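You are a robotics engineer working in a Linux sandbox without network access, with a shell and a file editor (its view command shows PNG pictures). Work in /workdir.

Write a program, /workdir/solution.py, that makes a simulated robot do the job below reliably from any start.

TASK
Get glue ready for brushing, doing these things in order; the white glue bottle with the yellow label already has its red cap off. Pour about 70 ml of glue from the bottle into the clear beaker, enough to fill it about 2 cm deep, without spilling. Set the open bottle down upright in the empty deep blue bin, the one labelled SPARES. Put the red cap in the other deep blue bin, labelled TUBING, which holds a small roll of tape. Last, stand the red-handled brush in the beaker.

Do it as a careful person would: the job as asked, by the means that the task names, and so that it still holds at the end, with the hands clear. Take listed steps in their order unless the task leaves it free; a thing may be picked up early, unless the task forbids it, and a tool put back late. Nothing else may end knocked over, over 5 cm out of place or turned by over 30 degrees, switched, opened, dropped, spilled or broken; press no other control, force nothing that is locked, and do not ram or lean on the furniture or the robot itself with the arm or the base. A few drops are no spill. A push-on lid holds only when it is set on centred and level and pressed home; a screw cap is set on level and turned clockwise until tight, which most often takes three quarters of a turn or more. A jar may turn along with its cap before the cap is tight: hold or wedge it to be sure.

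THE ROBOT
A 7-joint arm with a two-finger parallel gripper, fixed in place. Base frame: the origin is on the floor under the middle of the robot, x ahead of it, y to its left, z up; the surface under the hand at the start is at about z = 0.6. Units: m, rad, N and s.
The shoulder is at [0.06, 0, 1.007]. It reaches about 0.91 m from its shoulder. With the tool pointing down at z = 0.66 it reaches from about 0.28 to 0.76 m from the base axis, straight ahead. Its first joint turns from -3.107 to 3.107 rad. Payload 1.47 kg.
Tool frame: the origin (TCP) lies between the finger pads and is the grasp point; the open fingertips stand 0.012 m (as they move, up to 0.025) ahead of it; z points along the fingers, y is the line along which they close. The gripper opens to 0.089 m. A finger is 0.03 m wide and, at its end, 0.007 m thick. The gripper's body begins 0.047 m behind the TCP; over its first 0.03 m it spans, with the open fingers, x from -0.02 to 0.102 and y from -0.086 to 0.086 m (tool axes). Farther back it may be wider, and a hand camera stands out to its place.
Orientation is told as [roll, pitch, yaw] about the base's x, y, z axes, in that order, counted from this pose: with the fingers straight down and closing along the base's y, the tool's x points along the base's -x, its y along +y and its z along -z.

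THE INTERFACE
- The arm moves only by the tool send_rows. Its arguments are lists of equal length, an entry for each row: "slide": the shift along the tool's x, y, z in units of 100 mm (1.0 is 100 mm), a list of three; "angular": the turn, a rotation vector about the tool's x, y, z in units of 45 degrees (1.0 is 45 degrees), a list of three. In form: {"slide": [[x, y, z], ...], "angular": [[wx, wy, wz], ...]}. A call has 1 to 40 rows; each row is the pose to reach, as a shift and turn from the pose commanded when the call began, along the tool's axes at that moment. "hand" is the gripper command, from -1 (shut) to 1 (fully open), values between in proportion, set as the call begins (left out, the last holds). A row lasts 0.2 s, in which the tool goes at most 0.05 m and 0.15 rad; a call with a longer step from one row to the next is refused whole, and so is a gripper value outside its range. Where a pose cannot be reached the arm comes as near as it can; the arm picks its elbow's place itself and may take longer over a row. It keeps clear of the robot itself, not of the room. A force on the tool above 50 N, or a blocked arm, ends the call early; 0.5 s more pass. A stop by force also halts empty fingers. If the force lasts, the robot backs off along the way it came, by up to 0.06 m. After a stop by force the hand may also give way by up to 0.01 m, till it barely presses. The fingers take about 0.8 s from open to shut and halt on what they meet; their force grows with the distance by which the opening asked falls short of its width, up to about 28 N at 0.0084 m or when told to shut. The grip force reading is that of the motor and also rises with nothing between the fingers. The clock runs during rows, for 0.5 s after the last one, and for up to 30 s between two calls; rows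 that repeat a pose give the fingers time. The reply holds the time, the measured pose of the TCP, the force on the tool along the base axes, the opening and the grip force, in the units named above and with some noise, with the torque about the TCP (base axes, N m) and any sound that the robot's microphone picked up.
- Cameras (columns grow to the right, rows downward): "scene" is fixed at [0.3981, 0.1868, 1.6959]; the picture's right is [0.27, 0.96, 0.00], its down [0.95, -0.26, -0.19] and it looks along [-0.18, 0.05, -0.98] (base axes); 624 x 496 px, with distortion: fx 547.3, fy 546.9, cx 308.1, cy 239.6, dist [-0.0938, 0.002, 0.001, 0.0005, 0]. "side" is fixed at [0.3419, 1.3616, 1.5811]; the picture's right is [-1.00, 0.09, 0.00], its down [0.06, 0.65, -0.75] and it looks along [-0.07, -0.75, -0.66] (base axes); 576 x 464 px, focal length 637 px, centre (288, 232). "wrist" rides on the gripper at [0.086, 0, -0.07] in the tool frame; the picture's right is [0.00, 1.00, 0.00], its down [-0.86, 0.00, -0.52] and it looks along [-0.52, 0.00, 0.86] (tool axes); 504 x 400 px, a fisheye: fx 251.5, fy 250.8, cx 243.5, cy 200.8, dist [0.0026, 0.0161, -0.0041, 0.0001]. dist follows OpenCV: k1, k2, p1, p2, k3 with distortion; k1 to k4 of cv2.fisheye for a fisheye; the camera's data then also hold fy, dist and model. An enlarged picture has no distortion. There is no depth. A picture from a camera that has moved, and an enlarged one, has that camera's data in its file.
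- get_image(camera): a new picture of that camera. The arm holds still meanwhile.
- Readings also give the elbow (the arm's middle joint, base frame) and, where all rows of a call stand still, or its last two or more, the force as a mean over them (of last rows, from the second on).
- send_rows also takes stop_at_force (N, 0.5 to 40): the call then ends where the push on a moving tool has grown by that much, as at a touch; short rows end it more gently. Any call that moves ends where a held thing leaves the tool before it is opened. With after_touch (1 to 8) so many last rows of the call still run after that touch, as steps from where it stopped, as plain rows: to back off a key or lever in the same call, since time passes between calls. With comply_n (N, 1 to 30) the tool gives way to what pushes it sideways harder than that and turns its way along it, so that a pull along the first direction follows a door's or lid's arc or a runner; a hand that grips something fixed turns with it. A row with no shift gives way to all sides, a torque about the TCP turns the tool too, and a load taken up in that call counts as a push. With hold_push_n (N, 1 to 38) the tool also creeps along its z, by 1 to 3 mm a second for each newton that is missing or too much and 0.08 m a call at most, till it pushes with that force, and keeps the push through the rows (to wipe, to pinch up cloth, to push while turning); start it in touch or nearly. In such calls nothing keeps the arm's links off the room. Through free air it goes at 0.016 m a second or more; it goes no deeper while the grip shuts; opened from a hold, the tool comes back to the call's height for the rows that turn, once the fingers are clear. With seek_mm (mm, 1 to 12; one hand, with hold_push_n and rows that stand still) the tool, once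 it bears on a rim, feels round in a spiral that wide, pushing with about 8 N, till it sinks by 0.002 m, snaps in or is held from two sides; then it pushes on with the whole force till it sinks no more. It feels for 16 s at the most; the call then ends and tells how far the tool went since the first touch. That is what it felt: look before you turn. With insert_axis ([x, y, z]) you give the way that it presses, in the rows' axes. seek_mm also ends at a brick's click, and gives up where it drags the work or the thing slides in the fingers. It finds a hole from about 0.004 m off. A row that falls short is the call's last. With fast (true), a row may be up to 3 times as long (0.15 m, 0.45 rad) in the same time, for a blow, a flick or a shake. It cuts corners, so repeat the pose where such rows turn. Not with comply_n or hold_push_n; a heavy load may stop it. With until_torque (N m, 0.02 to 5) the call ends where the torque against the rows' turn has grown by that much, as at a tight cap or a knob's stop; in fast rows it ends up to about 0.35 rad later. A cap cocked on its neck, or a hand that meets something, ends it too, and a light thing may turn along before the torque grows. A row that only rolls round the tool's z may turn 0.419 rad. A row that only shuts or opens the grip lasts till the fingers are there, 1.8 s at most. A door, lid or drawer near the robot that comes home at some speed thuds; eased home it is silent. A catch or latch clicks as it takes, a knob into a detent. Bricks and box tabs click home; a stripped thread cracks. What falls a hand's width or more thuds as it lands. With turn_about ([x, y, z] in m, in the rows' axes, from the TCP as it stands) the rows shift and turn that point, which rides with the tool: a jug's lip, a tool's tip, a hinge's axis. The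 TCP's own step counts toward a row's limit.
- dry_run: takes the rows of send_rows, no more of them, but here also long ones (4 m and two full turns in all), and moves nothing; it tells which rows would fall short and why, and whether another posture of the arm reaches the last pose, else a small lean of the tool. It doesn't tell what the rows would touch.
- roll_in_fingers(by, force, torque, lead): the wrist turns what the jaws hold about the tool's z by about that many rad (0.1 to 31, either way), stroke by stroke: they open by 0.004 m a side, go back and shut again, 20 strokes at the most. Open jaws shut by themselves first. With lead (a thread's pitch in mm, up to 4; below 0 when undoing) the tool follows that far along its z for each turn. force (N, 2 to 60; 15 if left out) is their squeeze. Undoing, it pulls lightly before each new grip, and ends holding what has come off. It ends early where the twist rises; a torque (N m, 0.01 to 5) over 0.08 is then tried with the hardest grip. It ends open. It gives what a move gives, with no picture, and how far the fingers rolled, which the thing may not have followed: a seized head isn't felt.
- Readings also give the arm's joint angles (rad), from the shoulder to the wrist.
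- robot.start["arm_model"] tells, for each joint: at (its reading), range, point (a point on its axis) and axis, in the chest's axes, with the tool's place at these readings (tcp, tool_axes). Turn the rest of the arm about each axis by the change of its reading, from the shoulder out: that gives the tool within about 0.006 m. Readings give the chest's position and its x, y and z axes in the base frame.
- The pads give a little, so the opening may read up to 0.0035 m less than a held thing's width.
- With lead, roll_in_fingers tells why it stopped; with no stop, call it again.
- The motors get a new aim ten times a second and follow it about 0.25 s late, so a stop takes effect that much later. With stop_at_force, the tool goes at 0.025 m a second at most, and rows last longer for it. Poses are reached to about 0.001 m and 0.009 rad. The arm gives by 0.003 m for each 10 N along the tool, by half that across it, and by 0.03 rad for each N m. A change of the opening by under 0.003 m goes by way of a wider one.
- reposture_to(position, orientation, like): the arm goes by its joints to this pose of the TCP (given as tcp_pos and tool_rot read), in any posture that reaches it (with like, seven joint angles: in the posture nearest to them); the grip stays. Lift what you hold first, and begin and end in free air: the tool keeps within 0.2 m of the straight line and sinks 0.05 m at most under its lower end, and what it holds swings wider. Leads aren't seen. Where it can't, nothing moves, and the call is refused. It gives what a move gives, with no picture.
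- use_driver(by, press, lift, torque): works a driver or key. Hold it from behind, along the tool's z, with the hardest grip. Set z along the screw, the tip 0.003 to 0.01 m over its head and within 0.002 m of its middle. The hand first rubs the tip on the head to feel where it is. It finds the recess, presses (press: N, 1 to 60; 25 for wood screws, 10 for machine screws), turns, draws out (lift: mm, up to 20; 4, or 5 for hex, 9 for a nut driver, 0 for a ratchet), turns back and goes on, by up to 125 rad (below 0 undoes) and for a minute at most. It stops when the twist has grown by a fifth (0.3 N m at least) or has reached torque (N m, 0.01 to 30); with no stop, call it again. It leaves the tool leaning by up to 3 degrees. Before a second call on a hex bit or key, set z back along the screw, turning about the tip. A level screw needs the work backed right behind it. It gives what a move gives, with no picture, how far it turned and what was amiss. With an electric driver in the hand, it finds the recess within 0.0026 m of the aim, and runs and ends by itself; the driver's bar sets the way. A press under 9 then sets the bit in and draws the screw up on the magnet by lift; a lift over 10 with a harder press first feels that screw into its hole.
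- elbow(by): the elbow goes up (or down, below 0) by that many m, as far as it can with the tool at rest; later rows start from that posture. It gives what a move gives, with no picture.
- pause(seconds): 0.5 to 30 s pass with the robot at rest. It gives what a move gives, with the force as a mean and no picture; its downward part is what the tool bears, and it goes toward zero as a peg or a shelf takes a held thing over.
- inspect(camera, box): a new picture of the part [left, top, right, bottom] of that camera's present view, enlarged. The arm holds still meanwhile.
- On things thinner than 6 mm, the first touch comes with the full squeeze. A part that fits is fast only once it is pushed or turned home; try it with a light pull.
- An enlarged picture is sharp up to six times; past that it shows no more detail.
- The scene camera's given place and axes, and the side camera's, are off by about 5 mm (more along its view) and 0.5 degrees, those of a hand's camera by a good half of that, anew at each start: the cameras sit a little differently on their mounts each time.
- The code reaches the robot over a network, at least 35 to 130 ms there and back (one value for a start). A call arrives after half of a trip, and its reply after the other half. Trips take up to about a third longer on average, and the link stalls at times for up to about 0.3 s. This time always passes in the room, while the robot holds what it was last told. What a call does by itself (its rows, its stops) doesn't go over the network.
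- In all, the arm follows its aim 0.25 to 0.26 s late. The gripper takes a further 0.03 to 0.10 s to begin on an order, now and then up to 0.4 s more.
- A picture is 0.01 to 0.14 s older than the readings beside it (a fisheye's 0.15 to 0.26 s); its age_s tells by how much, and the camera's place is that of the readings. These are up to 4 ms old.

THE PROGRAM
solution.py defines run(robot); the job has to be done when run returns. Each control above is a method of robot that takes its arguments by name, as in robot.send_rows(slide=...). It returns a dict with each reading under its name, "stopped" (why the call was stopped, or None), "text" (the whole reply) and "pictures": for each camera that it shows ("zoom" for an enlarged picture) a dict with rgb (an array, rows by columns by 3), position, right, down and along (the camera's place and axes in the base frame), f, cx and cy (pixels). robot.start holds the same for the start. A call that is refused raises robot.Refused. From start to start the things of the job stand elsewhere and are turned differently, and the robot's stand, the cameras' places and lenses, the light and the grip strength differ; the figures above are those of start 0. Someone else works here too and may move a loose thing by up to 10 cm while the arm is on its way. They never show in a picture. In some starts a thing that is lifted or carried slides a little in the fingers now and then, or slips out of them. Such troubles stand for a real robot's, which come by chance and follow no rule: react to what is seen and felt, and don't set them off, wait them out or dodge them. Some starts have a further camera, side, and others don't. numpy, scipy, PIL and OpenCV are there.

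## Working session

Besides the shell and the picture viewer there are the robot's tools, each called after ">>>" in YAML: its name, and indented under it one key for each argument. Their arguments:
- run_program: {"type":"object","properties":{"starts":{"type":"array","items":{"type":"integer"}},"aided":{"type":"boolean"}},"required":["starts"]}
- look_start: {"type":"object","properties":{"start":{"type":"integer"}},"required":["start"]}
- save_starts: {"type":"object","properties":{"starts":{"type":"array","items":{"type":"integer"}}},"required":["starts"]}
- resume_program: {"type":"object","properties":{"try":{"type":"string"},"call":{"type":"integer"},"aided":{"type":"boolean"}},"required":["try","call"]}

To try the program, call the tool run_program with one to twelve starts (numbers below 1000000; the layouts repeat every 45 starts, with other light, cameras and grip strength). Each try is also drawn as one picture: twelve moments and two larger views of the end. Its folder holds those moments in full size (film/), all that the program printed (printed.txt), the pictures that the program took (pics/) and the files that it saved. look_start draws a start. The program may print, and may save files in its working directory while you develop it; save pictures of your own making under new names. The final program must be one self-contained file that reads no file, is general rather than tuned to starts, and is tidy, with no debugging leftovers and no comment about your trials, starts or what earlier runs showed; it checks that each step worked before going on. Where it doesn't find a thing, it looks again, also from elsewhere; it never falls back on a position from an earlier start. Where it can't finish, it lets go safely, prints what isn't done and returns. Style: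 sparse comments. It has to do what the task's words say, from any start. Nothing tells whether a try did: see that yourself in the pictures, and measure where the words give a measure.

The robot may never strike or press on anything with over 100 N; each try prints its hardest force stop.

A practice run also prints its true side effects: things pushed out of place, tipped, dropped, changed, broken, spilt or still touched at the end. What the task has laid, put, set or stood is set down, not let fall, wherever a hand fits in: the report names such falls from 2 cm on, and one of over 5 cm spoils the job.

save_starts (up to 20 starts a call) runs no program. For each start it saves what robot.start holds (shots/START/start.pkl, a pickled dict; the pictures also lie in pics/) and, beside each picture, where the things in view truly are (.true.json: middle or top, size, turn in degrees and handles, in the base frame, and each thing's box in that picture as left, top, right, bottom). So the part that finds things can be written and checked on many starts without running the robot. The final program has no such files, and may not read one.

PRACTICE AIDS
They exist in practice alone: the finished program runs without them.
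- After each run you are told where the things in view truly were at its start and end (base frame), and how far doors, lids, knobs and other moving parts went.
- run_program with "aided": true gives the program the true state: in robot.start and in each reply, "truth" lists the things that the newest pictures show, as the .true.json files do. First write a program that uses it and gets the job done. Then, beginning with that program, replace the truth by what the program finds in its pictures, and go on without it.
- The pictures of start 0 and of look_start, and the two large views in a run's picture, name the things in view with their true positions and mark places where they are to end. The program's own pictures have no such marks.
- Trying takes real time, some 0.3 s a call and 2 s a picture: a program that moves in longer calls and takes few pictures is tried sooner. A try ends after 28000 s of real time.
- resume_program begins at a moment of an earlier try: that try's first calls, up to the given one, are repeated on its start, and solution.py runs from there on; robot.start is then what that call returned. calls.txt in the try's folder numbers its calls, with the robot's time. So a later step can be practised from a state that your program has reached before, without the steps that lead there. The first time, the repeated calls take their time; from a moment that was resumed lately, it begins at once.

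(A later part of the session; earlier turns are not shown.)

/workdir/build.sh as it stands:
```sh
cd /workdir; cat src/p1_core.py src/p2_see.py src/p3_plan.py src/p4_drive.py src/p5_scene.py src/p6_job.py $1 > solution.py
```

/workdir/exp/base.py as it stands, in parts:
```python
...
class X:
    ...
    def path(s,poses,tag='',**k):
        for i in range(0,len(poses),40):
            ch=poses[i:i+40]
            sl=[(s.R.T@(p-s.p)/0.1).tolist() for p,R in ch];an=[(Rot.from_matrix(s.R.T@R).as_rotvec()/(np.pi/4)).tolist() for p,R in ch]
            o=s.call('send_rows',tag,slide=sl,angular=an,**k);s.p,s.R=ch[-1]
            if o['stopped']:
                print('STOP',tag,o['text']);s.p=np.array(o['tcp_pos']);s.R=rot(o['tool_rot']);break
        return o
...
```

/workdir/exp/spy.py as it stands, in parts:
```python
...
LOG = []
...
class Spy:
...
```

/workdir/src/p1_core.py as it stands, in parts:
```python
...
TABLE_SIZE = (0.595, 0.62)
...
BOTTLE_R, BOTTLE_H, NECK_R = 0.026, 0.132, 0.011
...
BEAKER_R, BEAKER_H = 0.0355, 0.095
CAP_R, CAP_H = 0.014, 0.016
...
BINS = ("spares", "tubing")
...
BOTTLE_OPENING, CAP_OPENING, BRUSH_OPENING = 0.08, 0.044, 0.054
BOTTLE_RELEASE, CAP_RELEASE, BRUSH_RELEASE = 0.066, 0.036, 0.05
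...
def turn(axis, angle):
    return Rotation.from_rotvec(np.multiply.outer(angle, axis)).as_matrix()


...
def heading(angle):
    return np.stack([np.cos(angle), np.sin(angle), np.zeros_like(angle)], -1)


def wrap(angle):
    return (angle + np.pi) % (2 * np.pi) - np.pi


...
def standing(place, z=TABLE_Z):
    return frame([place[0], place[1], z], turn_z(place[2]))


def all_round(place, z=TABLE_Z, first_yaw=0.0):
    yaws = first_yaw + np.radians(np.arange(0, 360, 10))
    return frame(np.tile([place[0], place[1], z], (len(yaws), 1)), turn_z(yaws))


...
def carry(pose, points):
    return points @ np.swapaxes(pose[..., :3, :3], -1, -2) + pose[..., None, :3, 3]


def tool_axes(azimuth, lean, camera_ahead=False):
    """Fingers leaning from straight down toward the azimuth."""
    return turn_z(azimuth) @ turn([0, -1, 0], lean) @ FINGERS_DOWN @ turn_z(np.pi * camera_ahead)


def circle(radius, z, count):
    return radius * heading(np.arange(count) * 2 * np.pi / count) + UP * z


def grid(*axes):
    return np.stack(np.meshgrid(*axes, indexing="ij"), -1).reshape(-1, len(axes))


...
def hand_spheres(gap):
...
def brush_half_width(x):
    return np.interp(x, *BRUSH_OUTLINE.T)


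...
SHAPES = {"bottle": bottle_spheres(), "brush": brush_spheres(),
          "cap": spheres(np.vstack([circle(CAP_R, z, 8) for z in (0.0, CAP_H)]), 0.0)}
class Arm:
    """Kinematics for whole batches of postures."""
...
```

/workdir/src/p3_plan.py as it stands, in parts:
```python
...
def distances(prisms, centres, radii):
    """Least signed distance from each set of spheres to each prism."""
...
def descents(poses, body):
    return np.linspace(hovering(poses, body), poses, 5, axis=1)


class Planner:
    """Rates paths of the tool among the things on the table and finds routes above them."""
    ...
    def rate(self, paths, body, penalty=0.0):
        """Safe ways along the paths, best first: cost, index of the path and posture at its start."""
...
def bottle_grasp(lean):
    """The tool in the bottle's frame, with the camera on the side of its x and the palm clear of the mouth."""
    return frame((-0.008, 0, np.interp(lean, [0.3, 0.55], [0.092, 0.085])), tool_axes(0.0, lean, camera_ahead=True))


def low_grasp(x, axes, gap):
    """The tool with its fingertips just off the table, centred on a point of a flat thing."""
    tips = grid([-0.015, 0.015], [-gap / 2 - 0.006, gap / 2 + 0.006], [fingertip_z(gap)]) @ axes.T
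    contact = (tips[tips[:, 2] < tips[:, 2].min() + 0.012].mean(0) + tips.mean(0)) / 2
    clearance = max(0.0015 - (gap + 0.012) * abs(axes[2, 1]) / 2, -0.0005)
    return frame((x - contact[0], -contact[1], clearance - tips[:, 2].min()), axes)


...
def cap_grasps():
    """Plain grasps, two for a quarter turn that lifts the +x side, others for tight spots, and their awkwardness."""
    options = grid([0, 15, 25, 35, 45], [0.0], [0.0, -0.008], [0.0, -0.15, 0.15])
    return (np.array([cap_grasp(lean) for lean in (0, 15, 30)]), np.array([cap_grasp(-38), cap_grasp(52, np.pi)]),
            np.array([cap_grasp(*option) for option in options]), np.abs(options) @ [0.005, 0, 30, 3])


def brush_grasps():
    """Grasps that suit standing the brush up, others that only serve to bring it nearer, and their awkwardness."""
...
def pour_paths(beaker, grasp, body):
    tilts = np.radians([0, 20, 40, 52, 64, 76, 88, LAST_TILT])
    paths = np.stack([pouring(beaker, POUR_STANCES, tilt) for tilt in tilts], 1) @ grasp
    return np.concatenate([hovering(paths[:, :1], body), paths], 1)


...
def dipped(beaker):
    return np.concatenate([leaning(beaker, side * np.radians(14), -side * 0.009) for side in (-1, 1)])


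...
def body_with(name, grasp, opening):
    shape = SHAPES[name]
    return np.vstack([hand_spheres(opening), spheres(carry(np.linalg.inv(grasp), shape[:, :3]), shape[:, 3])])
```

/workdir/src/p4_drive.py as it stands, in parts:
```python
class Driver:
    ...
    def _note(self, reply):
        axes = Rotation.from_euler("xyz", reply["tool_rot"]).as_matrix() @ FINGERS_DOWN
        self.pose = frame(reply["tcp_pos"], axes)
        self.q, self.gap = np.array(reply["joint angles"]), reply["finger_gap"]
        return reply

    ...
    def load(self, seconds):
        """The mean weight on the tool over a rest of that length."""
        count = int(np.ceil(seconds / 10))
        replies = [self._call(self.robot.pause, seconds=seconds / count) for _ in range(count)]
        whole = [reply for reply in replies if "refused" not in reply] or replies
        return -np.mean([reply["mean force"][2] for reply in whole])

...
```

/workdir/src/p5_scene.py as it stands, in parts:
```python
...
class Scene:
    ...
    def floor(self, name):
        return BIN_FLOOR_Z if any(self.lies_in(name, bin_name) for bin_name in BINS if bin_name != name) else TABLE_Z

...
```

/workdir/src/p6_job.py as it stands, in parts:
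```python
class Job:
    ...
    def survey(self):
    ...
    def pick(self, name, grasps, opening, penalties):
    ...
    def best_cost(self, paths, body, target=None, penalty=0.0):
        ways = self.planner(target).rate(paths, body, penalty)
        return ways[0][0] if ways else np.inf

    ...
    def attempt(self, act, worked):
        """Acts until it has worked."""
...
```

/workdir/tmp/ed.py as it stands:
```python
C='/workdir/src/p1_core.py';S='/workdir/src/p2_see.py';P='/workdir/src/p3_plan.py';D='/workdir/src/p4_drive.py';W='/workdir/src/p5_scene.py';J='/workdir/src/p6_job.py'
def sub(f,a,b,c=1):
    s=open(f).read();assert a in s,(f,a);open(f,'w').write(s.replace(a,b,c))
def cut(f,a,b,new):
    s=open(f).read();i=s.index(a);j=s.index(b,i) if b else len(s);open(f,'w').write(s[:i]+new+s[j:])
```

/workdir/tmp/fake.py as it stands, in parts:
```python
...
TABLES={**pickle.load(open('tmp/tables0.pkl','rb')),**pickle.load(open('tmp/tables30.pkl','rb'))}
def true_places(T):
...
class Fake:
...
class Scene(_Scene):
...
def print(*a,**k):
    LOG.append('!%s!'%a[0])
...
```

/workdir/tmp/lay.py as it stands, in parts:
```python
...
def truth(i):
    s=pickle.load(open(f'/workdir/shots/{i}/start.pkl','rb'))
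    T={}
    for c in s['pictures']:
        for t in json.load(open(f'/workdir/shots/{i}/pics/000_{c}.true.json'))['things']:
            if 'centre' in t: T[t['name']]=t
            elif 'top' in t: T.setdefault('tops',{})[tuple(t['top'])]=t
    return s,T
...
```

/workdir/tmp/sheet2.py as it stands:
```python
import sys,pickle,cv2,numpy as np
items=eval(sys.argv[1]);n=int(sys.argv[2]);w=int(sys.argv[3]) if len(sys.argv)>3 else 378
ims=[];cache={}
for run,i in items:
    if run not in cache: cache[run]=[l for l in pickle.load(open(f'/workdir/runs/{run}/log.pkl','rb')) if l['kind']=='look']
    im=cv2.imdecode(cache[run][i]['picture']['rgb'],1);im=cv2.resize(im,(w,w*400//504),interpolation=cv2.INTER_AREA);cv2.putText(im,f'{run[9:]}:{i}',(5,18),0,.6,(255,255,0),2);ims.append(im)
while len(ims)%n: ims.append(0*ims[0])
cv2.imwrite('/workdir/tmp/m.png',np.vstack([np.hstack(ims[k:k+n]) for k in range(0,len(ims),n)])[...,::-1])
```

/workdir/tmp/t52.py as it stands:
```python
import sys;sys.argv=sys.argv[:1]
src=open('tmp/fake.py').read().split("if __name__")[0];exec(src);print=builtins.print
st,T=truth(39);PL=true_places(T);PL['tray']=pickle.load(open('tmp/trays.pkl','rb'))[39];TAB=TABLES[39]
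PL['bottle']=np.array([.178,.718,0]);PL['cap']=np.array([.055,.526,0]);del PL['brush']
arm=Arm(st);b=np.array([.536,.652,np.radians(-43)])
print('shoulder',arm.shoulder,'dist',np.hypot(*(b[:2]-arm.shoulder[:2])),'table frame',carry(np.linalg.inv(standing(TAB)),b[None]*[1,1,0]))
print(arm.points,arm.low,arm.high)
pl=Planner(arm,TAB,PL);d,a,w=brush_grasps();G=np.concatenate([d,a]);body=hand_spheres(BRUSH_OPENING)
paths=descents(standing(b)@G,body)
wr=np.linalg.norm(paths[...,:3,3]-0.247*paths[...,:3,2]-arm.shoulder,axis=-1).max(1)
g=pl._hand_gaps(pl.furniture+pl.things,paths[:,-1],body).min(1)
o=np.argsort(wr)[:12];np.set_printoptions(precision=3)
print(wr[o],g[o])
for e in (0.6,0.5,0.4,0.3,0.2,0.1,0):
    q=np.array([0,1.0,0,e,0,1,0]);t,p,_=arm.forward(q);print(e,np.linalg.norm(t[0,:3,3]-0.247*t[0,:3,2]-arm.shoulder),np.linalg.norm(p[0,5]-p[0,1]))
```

```bash
cd /workdir && cat > tmp/t53.py <<'EOF'
import sys;args=sys.argv[1:];sys.argv=sys.argv[:1]
src=open('tmp/fake.py').read().split("if __name__")[0];exec(src);print=builtins.print
def wide_grasps(opening,skews,leans,xs=(-0.066,-0.05,0.027,0.06),rolls=(0,)):
    G,I=[],[]
    for x, side, skew, lean, roll in product(xs, [0, np.pi], skews, np.radians(leans), rolls):
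        width = 2 * brush_half_width(x)
        if width / np.cos(skew) + 0.03 * np.tan(abs(skew)) < opening - 0.007:
            G.append(low_grasp(x, tool_axes(side + skew, lean, True) @ turn([1, 0, 0], roll), width));I.append((x,side,skew,np.degrees(lean),roll))
    return np.array(G),np.array(I)
d,a,w=brush_grasps()[:3];G=np.concatenate([d,a]);GW,IW=wide_grasps(0.085,[-.45,.45,-.65,.65,-.85,.85],[15,25,35,42,48])
out=[]
for i in eval(args[0]):
    rng=np.random.default_rng(i)
    st,T=truth(i);PL=true_places(T);PL['tray']=pickle.load(open('tmp/trays.pkl','rb'))[i];TAB=TABLES[i]
    b0=PL.pop('brush');del PL['bottle'],PL['cap'];arm=Arm(st);pl=Planner(arm,TAB,PL);n=0
    while n<int(args[1]):
        b=b0+rng.uniform(.04,.1)*heading(np.array(rng.uniform(0,6.3)))+[0,0,rng.uniform(-.5,.5)]
        pts=carry(standing(b),SHAPES['brush'][:,:3]);loc=carry(np.linalg.inv(standing(TAB)),pts)
        if (loc[:,:2]<0).any() or (loc[:,:2]>TABLE_SIZE).any() or distances(pl.furniture+pl.things,pts[None],0).min()<0.005: continue
        n+=1;body=hand_spheres(BRUSH_OPENING)
        if pl.rate(descents(standing(b)@d,body),body): out.append((i,b,0));continue
        if pl.rate(descents(standing(b)@G,body),body): out.append((i,b,1));continue
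        body=hand_spheres(0.085);ws=pl.rate(descents(standing(b)@GW,body),body,np.abs(IW[:,2]))
        out.append((i,b,2 if ws else 3))
        print(i,b,'r %.2f'%np.hypot(*(b[:2]-arm.shoulder[:2])),'gap %.3f'%distances(pl.furniture+pl.things,pts[None],0).min(),(round(ws[0][0],2),IW[ws[0][1]]) if ws else 'NONE',flush=True)
print(Counter(o[2] for o in out));pickle.dump(out,open('tmp/mc%s.pkl'%args[2],'wb'))
EOF
(OMP_NUM_THREADS=1 python3 tmp/t53.py "range(0,45,2)" 16 0 > tmp/o1.txt 2>&1 & OMP_NUM_THREADS=1 python3 tmp/t53.py "range(1,45,2)" 16 1 > tmp/o2.txt 2>&1; wait); cat tmp/o1.txt tmp/o2.txt | sed 's/np.float64//;s/array//' | tr -s ' '
```

```text
6 [ 0.5 0.63 -2.42] r 0.77 gap 0.007 NONE
10 [0.59 0.6 2.35] r 0.80 gap 0.066 ((1.1), ([-0.07, 3.14, 0.85, 48. , 0. ]))
10 [0.63 0.58 2.27] r 0.81 gap 0.101 ((1.5), ([-0.05, 0. , -0.85, 48. , 0. ]))
26 [ 0.6 0.61 -2.75] r 0.81 gap 0.022 NONE
26 [ 0.57 0.6 -2.71] r 0.79 gap 0.009 NONE
26 [ 0.63 0.5 -2.6 ] r 0.76 gap 0.005 ((0.83), ([ 0.06, 3.14, -0.65, 48. , 0. ]))
Counter({0: 190, 1: 172, 3: 3, 2: 3})
9 [ 0.57 0.63 -0.72] r 0.81 gap 0.028 ((1.43), ([-0.05, 3.14, -0.85, 48. , 0. ]))
15 [ 0.65 0.53 -0.67] r 0.80 gap 0.025 ((2.19), ([-0.05, 3.14, -0.85, 48. , 0. ]))
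15 [ 0.68 0.57 -0.93] r 0.84 gap 0.024 NONE
Counter({1: 194, 0: 155, 2: 2, 3: 1})
```

```bash
cd /workdir && cat >> tmp/t52.py <<'EOF'
exec('def wide_grasps'+open('tmp/t53.py').read().split('def wide_grasps')[1].split('d,a,w=')[0])
for op in 0.07,0.078,0.085:
    GW,IW=wide_grasps(op,[-.45,.45,-.65,.65,-.85,.85,-1.0,1.0],[25,35,42,48,54],xs=(-0.074,-0.066,-0.05,-0.03,0.027,0.06));body=hand_spheres(op)
    ws=pl.rate(descents(standing(b)@GW,body),body,np.abs(IW[:,2]));seen=[]
    for c,i,q in ws:
        if i not in seen: seen.append(i);len(seen)<5 and print(op,round(c,2),IW[i])
EOF
cat > tmp/t54.py <<'EOF'
import sys;args=sys.argv[1:];sys.argv=sys.argv[:1]
src=open('tmp/fake.py').read().split("if __name__")[0];exec(src);print=builtins.print
cg=cap_grasps();GR=dict(bottle=(np.array([bottle_grasp(l) for l in np.radians([18,25,32])]),BOTTLE_OPENING,BOTTLE_R),cap=(np.concatenate([cg[0],cg[2]]),CAP_OPENING,CAP_R),beaker=(None,None,BEAKER_R))
out=Counter()
for i in eval(args[0]):
  for name,(G,op,R) in GR.items():
    rng=np.random.default_rng(i)
    st,T=truth(i);PL=true_places(T);PL['tray']=pickle.load(open('tmp/trays.pkl','rb'))[i];TAB=TABLES[i]
    b0=PL.pop(name);PL.pop('bottle',0);arm=Arm(st);pl=Planner(arm,TAB,PL);n=0
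    while n<int(args[1]):
        b=b0+rng.uniform(.05,.1)*heading(np.array(rng.uniform(0,6.3)))
        pts=carry(standing(b),circle(R,0.005,16));loc=carry(np.linalg.inv(standing(TAB)),pts);gap=distances(pl.furniture+pl.things,pts[None],0).min()
        if (loc[:,:2]<0).any() or (loc[:,:2]>TABLE_SIZE).any() or gap<0.008 or any((np.abs(carry(np.linalg.inv(standing(PL[k])),pts)[:,:2])<[.12,.075]).all(1).any() for k in BINS): continue
        n+=1
        if name=='beaker':
            p2=Planner(arm,TAB,dict(PL,beaker=b));ok=False
            for g in GR['bottle'][0]:
                body=body_with('bottle',g,BOTTLE_RELEASE);ok=ok or bool(p2.rate(pour_paths(b,g,body),body))
            p2=Planner(arm,TAB,{k:v for k,v in PL.items() if k!='brush'});ok2=False
            for g in brush_grasps()[0]:
                body=body_with('brush',g,BRUSH_RELEASE);ok2=ok2 or bool(p2.rate(descents(dipped(b)@g,body),body))
            info=(ok,ok2);ok=ok and ok2
        else:
            body=hand_spheres(op);ok=bool(pl.rate(descents((all_round(b)[:,None]@G[:3]).reshape(-1,4,4),body),body)) or bool(pl.rate(descents((all_round(b)[:,None]@G).reshape(-1,4,4),body),body));info=''
        out[name,ok]+=1
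        if not ok: print(i,name,b[:2],'r %.2f'%np.hypot(*(b[:2]-arm.shoulder[:2])),'gap %.3f'%gap,info,flush=True)
print(out)
EOF
OMP_NUM_THREADS=1 python3 tmp/t52.py | tail -12; (OMP_NUM_THREADS=1 timeout 550 python3 tmp/t54.py "range(0,45,2)" 6 > tmp/o1.txt 2>&1 & OMP_NUM_THREADS=1 timeout 550 python3 tmp/t54.py "range(1,45,2)" 6 > tmp/o2.txt 2>&1; wait); cat tmp/o1.txt tmp/o2.txt | tr -s ' '
```

```text
 [ 0.07  0.31  1.18]
 [ 0.08  0.39  1.08]] [-3.05 -2.02 -3.05 -0.05 -3.05 -1.66 -3.05] [3.05 2.06 3.05 3.16 3.05 3.11 3.05]
[0.717 0.717 0.732 0.733 0.748 0.748 0.756 0.756 0.758 0.758 0.759 0.761] [-0.002 -0.012 -0.022 -0.022 -0.011 -0.001 -0.011  0.002 -0.02  -0.02   0.042 -0.038]
0.6 0.719294035725639 0.6455473542441277
0.5 0.7208410965827692 0.6479626442508924
0.4 0.7206412278671411 0.6487694196162367
0.3 0.7186949748260564 0.647965622564714
0.2 0.7150076495575904 0.6455533032748527
0.1 0.7095893296817671 0.6415386158848405
0 0.7024548564681136 0.6359318065669443
0.085 1.65 [-0.05   3.142 -0.85  54.     0.   ]
0.085 1.83 [-0.03   3.142 -0.85  54.     0.   ]
Counter({('bottle', True): 138, ('cap', True): 138, ('beaker', True): 138})
3 beaker [0.65 0.62] r 0.86 gap 0.080 (False, True)
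Counter({('bottle', True): 132, ('cap', True): 132, ('beaker', True): 131, ('beaker', False): 1})
```

```bash
cd /workdir && cat tmp/ed.py > tmp/e.py && cat >> tmp/e.py <<'EOF'
cut(P, 'def brush_grasps():', 'def by_the_handle', '''def brush_grasp(x, side, skew, lean, roll):
    return low_grasp(x, tool_axes(side + skew, lean, True) @ turn([1, 0, 0], roll), 2 * brush_half_width(x))


def fitting_brush_grasps(options, opening):
    """Those of the grasps in which the brush goes between the open fingers, and their awkwardness."""
    x, _, skew, lean, roll = options.T
    fits = 2 * brush_half_width(x) / np.cos(skew) + 0.03 * np.tan(abs(skew)) < opening - 0.007
    awkwardness = 0.8 * abs(skew) + 0.4 * abs(lean) + 2 * abs(roll) + 0.1 * (x > 0) + 0.3 * (x > 0.04)
    return np.array([brush_grasp(*option) for option in options[fits]]), awkwardness[fits]


def brush_grasps():
    """Grasps that suit standing the brush up, others that only serve to bring it nearer, and their awkwardness."""
    direct = [low_grasp(-0.058, tool_axes(0.0, lean), 0.022) for lean in np.radians([8, 16, 24, 32])]
    options = grid([-0.066, -0.05, 0.027, 0.06], [0, np.pi], [0, -0.2, 0.2, -0.45, 0.45],
                   np.radians([-15, 0, 15, 30, 45]), [0, -0.14, 0.14])
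    return np.array(direct), *fitting_brush_grasps(options, BRUSH_OPENING)


def far_brush_grasps():
    """Wide-open grasps, much askew, for a brush that lies far off; closing swings its longer end in under the hand."""
    options = grid([-0.066, -0.05, -0.03, 0.027, 0.06], [0, np.pi], [-0.45, 0.45, -0.65, 0.65, -0.85, 0.85],
                   np.radians([35, 45, 52, 59]), [0, -0.1, 0.1])
    return fitting_brush_grasps(options[options[:, 0] * np.cos(options[:, 1]) > 0], WIDE_OPENING)


''')
sub(C, 'BOTTLE_OPENING, CAP_OPENING, BRUSH_OPENING = 0.08, 0.044, 0.054', 'BOTTLE_OPENING, CAP_OPENING, BRUSH_OPENING, WIDE_OPENING = 0.08, 0.044, 0.054, 0.085')
sub(J, '''            penalties = np.append(costs, costs.min() + 1 + awkwardness)
            self.pick("brush", np.concatenate([direct, awkward]), BRUSH_OPENING, penalties)
''', '''            self.take_brush(np.concatenate([direct, awkward]), np.append(costs, costs.min() + 1 + awkwardness))
''')
sub(J, '''    def stand_brush(self):
''', '''    def take_brush(self, grasps, penalties):
        hand, opening = hand_spheres(BRUSH_OPENING), BRUSH_OPENING
        paths = descents(standing(self.places["brush"], self.scene.floor("brush")) @ grasps, hand)
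        if not np.isfinite(self.best_cost(paths, hand, "brush", penalties)):
            (grasps, penalties), opening = far_brush_grasps(), WIDE_OPENING
        self.pick("brush", grasps, opening, penalties)

    def stand_brush(self):
''')
EOF
python3 tmp/e.py && cat > tmp/t55.py <<'EOF'
import sys;args=sys.argv[1:];sys.argv=sys.argv[:1]
src=open('tmp/fake.py').read().split("if __name__")[0];exec(src)
sys.path.insert(0,'tmp');import final_v2 as old
assert all(np.allclose(a,b) for a,b in zip(brush_grasps(),old.brush_grasps()))
cases=[(39,np.array([.536,.652,np.radians(-43)]),9)]+[o for k in '01' for o in pickle.load(open(f'tmp/mc{k}.pkl','rb')) if o[2]>=2]
_t=Scene.take
def take(s,n):
    b=s.places[n].copy();_t(s,n);p=s.driver.pose@np.linalg.inv(s.grasp);LOG.append('skew%.0f x%.3f'%(np.degrees(wrap(np.arctan2(p[1,0],p[0,0])-b[2])),carry(s.grasp,np.array([[0,0,.02]]))[0,0]))
Scene.take=take
for i,b,_ in cases[int(args[0])::2]:
    st,T=truth(i);PL=true_places(T);PL['tray']=pickle.load(open('tmp/trays.pkl','rb'))[i];TAB=TABLES[i];LOG=[];t0=time.time()
    PL['brush']=b;PL['bottle']=PL['spares'].copy();PL['cap']=PL['tubing'].copy()
    r=Fake(st);j=r.job=Job(r)
    try: j.attempt(j.stand_brush,j.brush_stands)
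    except Failure as e: LOG=['FAIL %s'%e]
    builtins.print(i,b,' '.join(LOG),'t%.0f'%(time.time()-t0),flush=True)
EOF
(OMP_NUM_THREADS=1 python3 tmp/t55.py 0 > tmp/o1.txt 2>&1 & OMP_NUM_THREADS=1 python3 tmp/t55.py 1 > tmp/o2.txt 2>&1; wait); cat tmp/o1.txt tmp/o2.txt | tr -s ' '
```

```text
39 [ 0.54 0.65 -0.75] None(127,95,0.90) brus(5,30,0.18) brush L-52 skew-49 x-0.056 tabl(32,50,0.48) [2] brus(48,75,0.77) brush L24 skew0 x-0.053 [2] beak(93,131,0.69) t4
10 [0.59 0.6 2.35] None(141,106,0.83) [2] brus(32,37,0.20) brush L-52 skew49 x-0.072 tabl(29,41,0.45) [2] brus(48,137,0.81) brush L24 skew0 x-0.053 beak(69,128,0.63) t3
26 [ 0.6 0.61 -2.75] FAIL there is no safe way to the brush t2
26 [ 0.63 0.5 -2.6 ] FAIL there is no safe way to the brush t1
15 [ 0.65 0.53 -0.67] None(141,69,0.50) brus(30,33,0.12) brush L-45 skew-49 x-0.038 [2] tabl(29,83,0.26) [2] brus(31,82,0.27) brush L16 skew0 x-0.059 beak(118,101,0.45) t3
6 [ 0.5 0.63 -2.42] None(141,63,0.50) brus(5,41,0.22) brush L-45 skew37 x-0.036 tabl(43,108,0.39) brus(37,118,0.68) brush L24 skew-0 x-0.053 [2] beak(120,123,0.66) t4
10 [0.63 0.58 2.27] None(141,106,0.83) [2] brus(43,68,0.18) brush L-45 skew49 x-0.074 tabl(43,78,0.53) [2] brus(48,138,0.38) brush L24 skew-0 x-0.053 beak(69,118,0.59) t3
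26 [ 0.57 0.6 -2.71] None(127,94,0.81) brus(16,63,0.14) brush L-45 skew37 x-0.036 tabl(43,94,0.55) [2] brus(48,123,0.89) brush L24 skew0 x-0.053 [2] beak(81,123,0.76) t4
9 [ 0.57 0.63 -0.72] None(127,74,0.92) brus(32,58,0.14) brush L-52 skew-49 x-0.036 [2] tabl(24,79,0.44) brus(71,97,0.54) brush L8 skew-0 x-0.059 [2] beak(94,95,0.31) t3
15 [ 0.68 0.57 -0.93] FAIL there is no safe way to the brush t2
```

>>> save_starts:
  starts: [129]

```text
shots/129: start.pkl, pics/000_scene.true.json, pics/000_wrist.true.json, pics/000_side.true.json
```

```bash
cd /workdir && sed -i 's/grid(\[-0.066, -0.05, -0.03, 0.027, 0.06\], \[0, np.pi\], \[-0.45/grid([-0.066, -0.052, -0.04, 0.027, 0.06], [0, np.pi], [-0.45/' src/p3_plan.py && (OMP_NUM_THREADS=1 python3 tmp/t55.py 0 > tmp/o1.txt 2>&1 & OMP_NUM_THREADS=1 python3 tmp/t55.py 1 > tmp/o2.txt 2>&1; wait); cat tmp/o1.txt tmp/o2.txt | tr -s ' ' | cut -c1-110
cat > exp/far.py <<'EOF'


def run(robot):
    saved = pickle.load(open('/workdir/shots/129/start.pkl', 'rb'))
    class R:
        start = saved
        def __getattr__(s, name): return getattr(robot, name)
    job = Job(Spy(R())); job.driver._note(robot.start)
    try:
        job.survey()
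        print({k: v.round(3).tolist() for k, v in job.places.items()})
        job.attempt(job.stand_brush, job.brush_stands)
        print('done')
    except Failure as e: print('FAIL', e)
    finally: pickle.dump(LOG, open('log.pkl', 'wb'))
EOF
bash build.sh "exp/spy.py exp/far.py"
```

```text
39 [ 0.54 0.65 -0.75] None(127,95,0.90) brus(5,31,0.18) brush L-52 skew-49 x-0.058 tabl(32,51,0.48) [2] brus(4
10 [0.59 0.6 2.35] None(141,106,0.83) [2] brus(32,37,0.20) brush L-52 skew49 x-0.072 tabl(29,41,0.45) [2] brus
26 [ 0.6 0.61 -2.75] FAIL there is no safe way to the brush t2
26 [ 0.63 0.5 -2.6 ] FAIL there is no safe way to the brush t2
15 [ 0.65 0.53 -0.67] None(141,69,0.50) brus(20,34,0.16) brush L-45 skew-49 x-0.048 [2] tabl(37,84,0.26) [2] b
6 [ 0.5 0.63 -2.42] FAIL there is no safe way to the brush t2
10 [0.63 0.58 2.27] None(141,106,0.83) [2] brus(43,68,0.18) brush L-45 skew49 x-0.074 tabl(43,78,0.53) [2] bru
26 [ 0.57 0.6 -2.71] None(127,94,0.81) brus(11,57,0.06) brush L-52 skew37 x-0.044 tabl(32,61,0.53) [2] brus(41
9 [ 0.57 0.63 -0.72] None(127,74,0.92) brus(27,54,0.14) brush L-52 skew-49 x-0.046 [2] tabl(26,65,0.40) [2] br
15 [ 0.68 0.57 -0.93] FAIL there is no safe way to the brush t2
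```

>>> resume_program:
  try: "028_start129"
  call: 161

```text
start 129: the program ran to its end; ended at 520 s after 93 calls; force stops 0; side effects: none; picture: runs/030_start129/film.png
truly, at the start (base frame, m): glue bottle middle [0.312, 0.442, 0.666], turned -45.0 degrees; lab beaker middle [0.528, 0.441, 0.647], turned -112.0 degrees; shelf bin top [0.195, 0.706, 0.604], turned -125.0 degrees; glue bottle cap middle [0.255, 0.31, 0.608], turned -135.0 degrees; shelf bin top [0.055, 0.563, 0.604], turned -135.0 degrees; glue brush middle [0.47, 0.615, 0.606], turned -64.0 degrees; tubing bin middle [0.055, 0.563, 0.662], turned -135.0 degrees; insulating tape middle [0.013, 0.605, 0.613], turned -135.0 degrees; spares bin middle [0.195, 0.706, 0.662], turned -125.0 degrees; maroon dust sheet middle [-0.145, 0.635, 0.67]
truly, at the end (base frame, m): glue bottle middle [0.177, 0.717, 0.67], turned 59.0 degrees; lab beaker middle [0.528, 0.442, 0.647], turned -112.0 degrees; shelf bin top [0.195, 0.706, 0.604], turned -125.0 degrees; glue bottle cap middle [0.055, 0.527, 0.612], turned 90.0 degrees; shelf bin top [0.055, 0.563, 0.604], turned -135.0 degrees; glue brush middle [0.521, 0.456, 0.678], turned -71.0 degrees
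{'brush': [0.533, 0.655, 5.51], 'cap': [0.057, 0.526, 0.0], 'bottle': [0.178, 0.717, 0.0], 'beaker': [0.527, 0.441, 0.0], 'tray': [0.316, 0.814, 2.294], 'tubing': [0.055, 0.563, 2.363], 'tape': [0.013, 0.605, 0.0], 'spares': [0.217, 0.691, 5.664]}
done
```

```bash
cd /workdir && cat > tmp/t56.py <<'EOF'
exec(open('tmp/h.py').read())
np.set_printoptions(precision=3)
L=pickle.load(open('runs/030_start129/log.pkl','rb'));n=0;last=None
for l in L:
    if l['kind']=='look':
        s=l['places'].get('spares')
        print(n,l['camera'],l['pose'][:3,3],'gap',l['gap'],l['held'],'spares',s,l.get('sightings',{}).get('spares'),round(l.get('errors',{}).get('spares',0),4),l['missing'] or '');n+=1
    elif l['kind']=='call' and 'force' in l['reply'] and np.linalg.norm(l['reply']['force'])>3.5: print('   ',l['name'],l['reply']['force'],l['args'].get('hand'),l['reply']['stopped'] and l['reply']['stopped'][:40])
EOF
python3 tmp/t56.py
```

```text
0 scene [0.248 0.557 0.92 ] gap 0.0538 None spares None None 0 
1 wrist [0.248 0.557 0.92 ] gap 0.0538 None spares None None 0 
2 wrist [0.248 0.557 0.92 ] gap 0.0538 None spares None None 0 
3 scene [0.248 0.557 0.92 ] gap 0.0538 None spares None None 0 
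4 wrist [0.248 0.557 0.92 ] gap 0.0538 None spares None None 0 
5 scene [0.248 0.557 0.92 ] gap 0.0538 None spares None None 0 
6 wrist [0.296 0.561 0.92 ] gap 0.0538 None spares None None 0 
7 scene [0.296 0.561 0.92 ] gap 0.0538 None spares None None 0 
8 wrist [0.459 0.402 0.92 ] gap 0.0538 None spares None None 0 {'cap'}
9 scene [0.459 0.402 0.92 ] gap 0.0538 None spares None None 0 
10 wrist [0.543 0.487 0.92 ] gap 0.0538 None spares None None 0 {'cap'}
11 scene [0.543 0.487 0.92 ] gap 0.0538 None spares None None 0 
12 wrist [0.337 0.464 0.92 ] gap 0.0538 None spares None None 0 
13 scene [0.337 0.464 0.92 ] gap 0.0538 None spares None None 0 
14 wrist [0.495 0.485 0.92 ] gap 0.0538 None spares None None 0 {'cap'}
15 scene [0.495 0.485 0.92 ] gap 0.0538 None spares None None 0 
16 wrist [0.115 0.566 0.929] gap 0.0538 None spares None None 0 
17 scene [0.115 0.566 0.929] gap 0.0538 None spares None None 0 
18 wrist [0.207 0.649 0.92 ] gap 0.0538 None spares [0.217 0.691 5.664] 1 0.0059 
19 scene [0.207 0.649 0.92 ] gap 0.0538 None spares [0.217 0.691 5.664] 1 0.0059 
20 wrist [0.505 0.667 0.798] gap 0.0847 None spares [0.217 0.691 5.664] 1 0.0059 {'spares'}
21 wrist [0.51  0.664 0.689] gap 0.0847 None spares [0.217 0.691 5.664] 1 0.0059 
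22 wrist [0.508 0.664 0.628] gap 0.0847 None spares [0.217 0.691 5.664] 1 0.0059 
23 wrist [0.508 0.663 0.629] gap 0.018 brush spares [0.217 0.691 5.664] 1 0.0059 
24 wrist [0.507 0.663 0.802] gap 0.0174 brush spares [0.217 0.691 5.664] 1 0.0059 {'spares'}
25 wrist [0.343 0.357 0.802] gap 0.0174 brush spares [0.217 0.691 5.664] 1 0.0059 {'spares'}
26 wrist [0.344 0.357 0.802] gap 0.0546 None spares [0.217 0.691 5.664] 1 0.0059 {'spares'}
27 wrist [0.305 0.37  0.801] gap 0.0546 None spares [0.217 0.691 5.664] 1 0.0059 
28 wrist [0.307 0.37  0.69 ] gap 0.0546 None spares [0.217 0.691 5.664] 1 0.0059 
29 wrist [0.306 0.372 0.63 ] gap 0.0546 None spares [0.217 0.691 5.664] 1 0.0059 
30 wrist [0.306 0.372 0.63 ] gap 0.023 brush spares [0.217 0.691 5.664] 1 0.0059 
31 wrist [0.304 0.369 0.805] gap 0.023 brush spares [0.217 0.691 5.664] 1 0.0059 
32 wrist [0.526 0.443 0.923] gap 0.023 brush spares [0.217 0.691 5.664] 1 0.0059 {'tubing', 'spares'}
33 wrist [0.525 0.444 0.862] gap 0.023 brush spares [0.217 0.691 5.664] 1 0.0059 {'spares'}
34 wrist [0.525 0.444 0.801] gap 0.0503 None spares [0.217 0.691 5.664] 1 0.0059 {'spares'}
```

```bash
cd /workdir && python3 tmp/sheet2.py "[('030_start129',i) for i in (18,20,22,23,24,26,30,34)]" 4 378
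```

```text
(no output)
```

View /workdir/tmp/m.png

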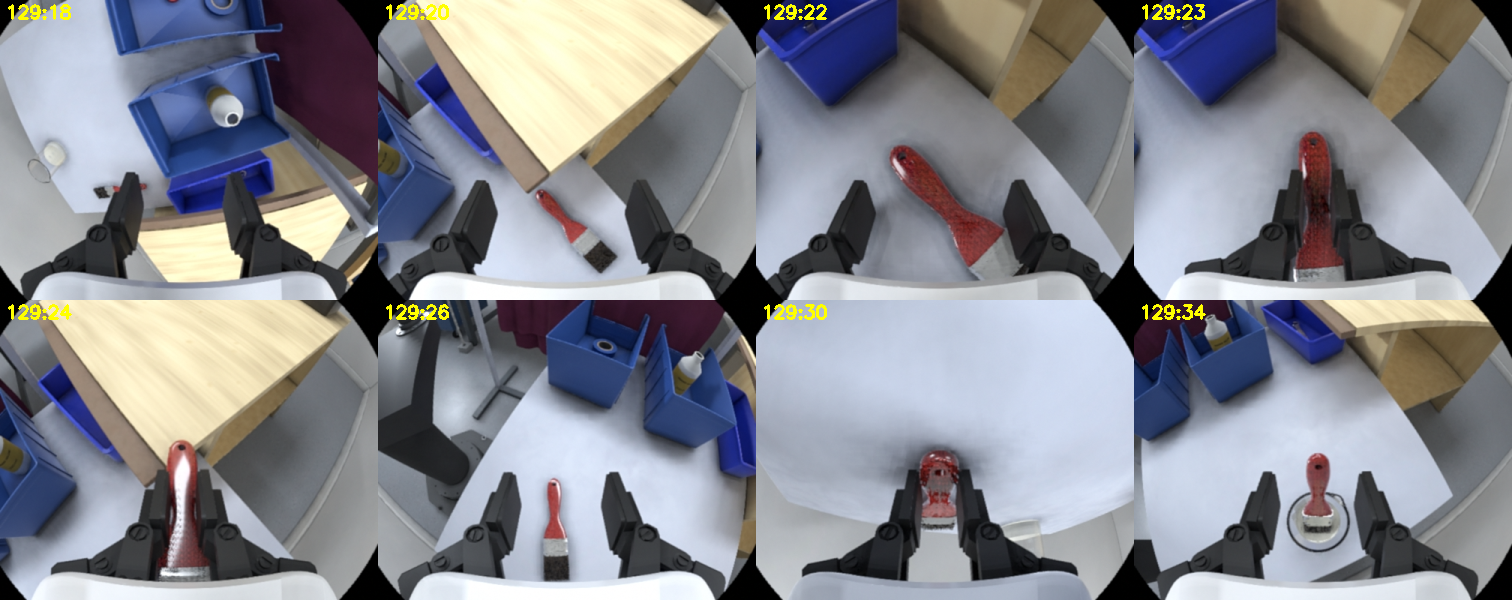

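```bash
cd /workdir && bash build.sh && awk 'length>120 {print FNR": "length}' solution.py; grep -n "pickle\|open(\|LOG" solution.py; python3 -c "import solution" && cp solution.py tmp/final_v3.py && rm -rf tmp/src_v3 __pycache__ && cp -r src tmp/src_v3
```

```text
(no output)
```

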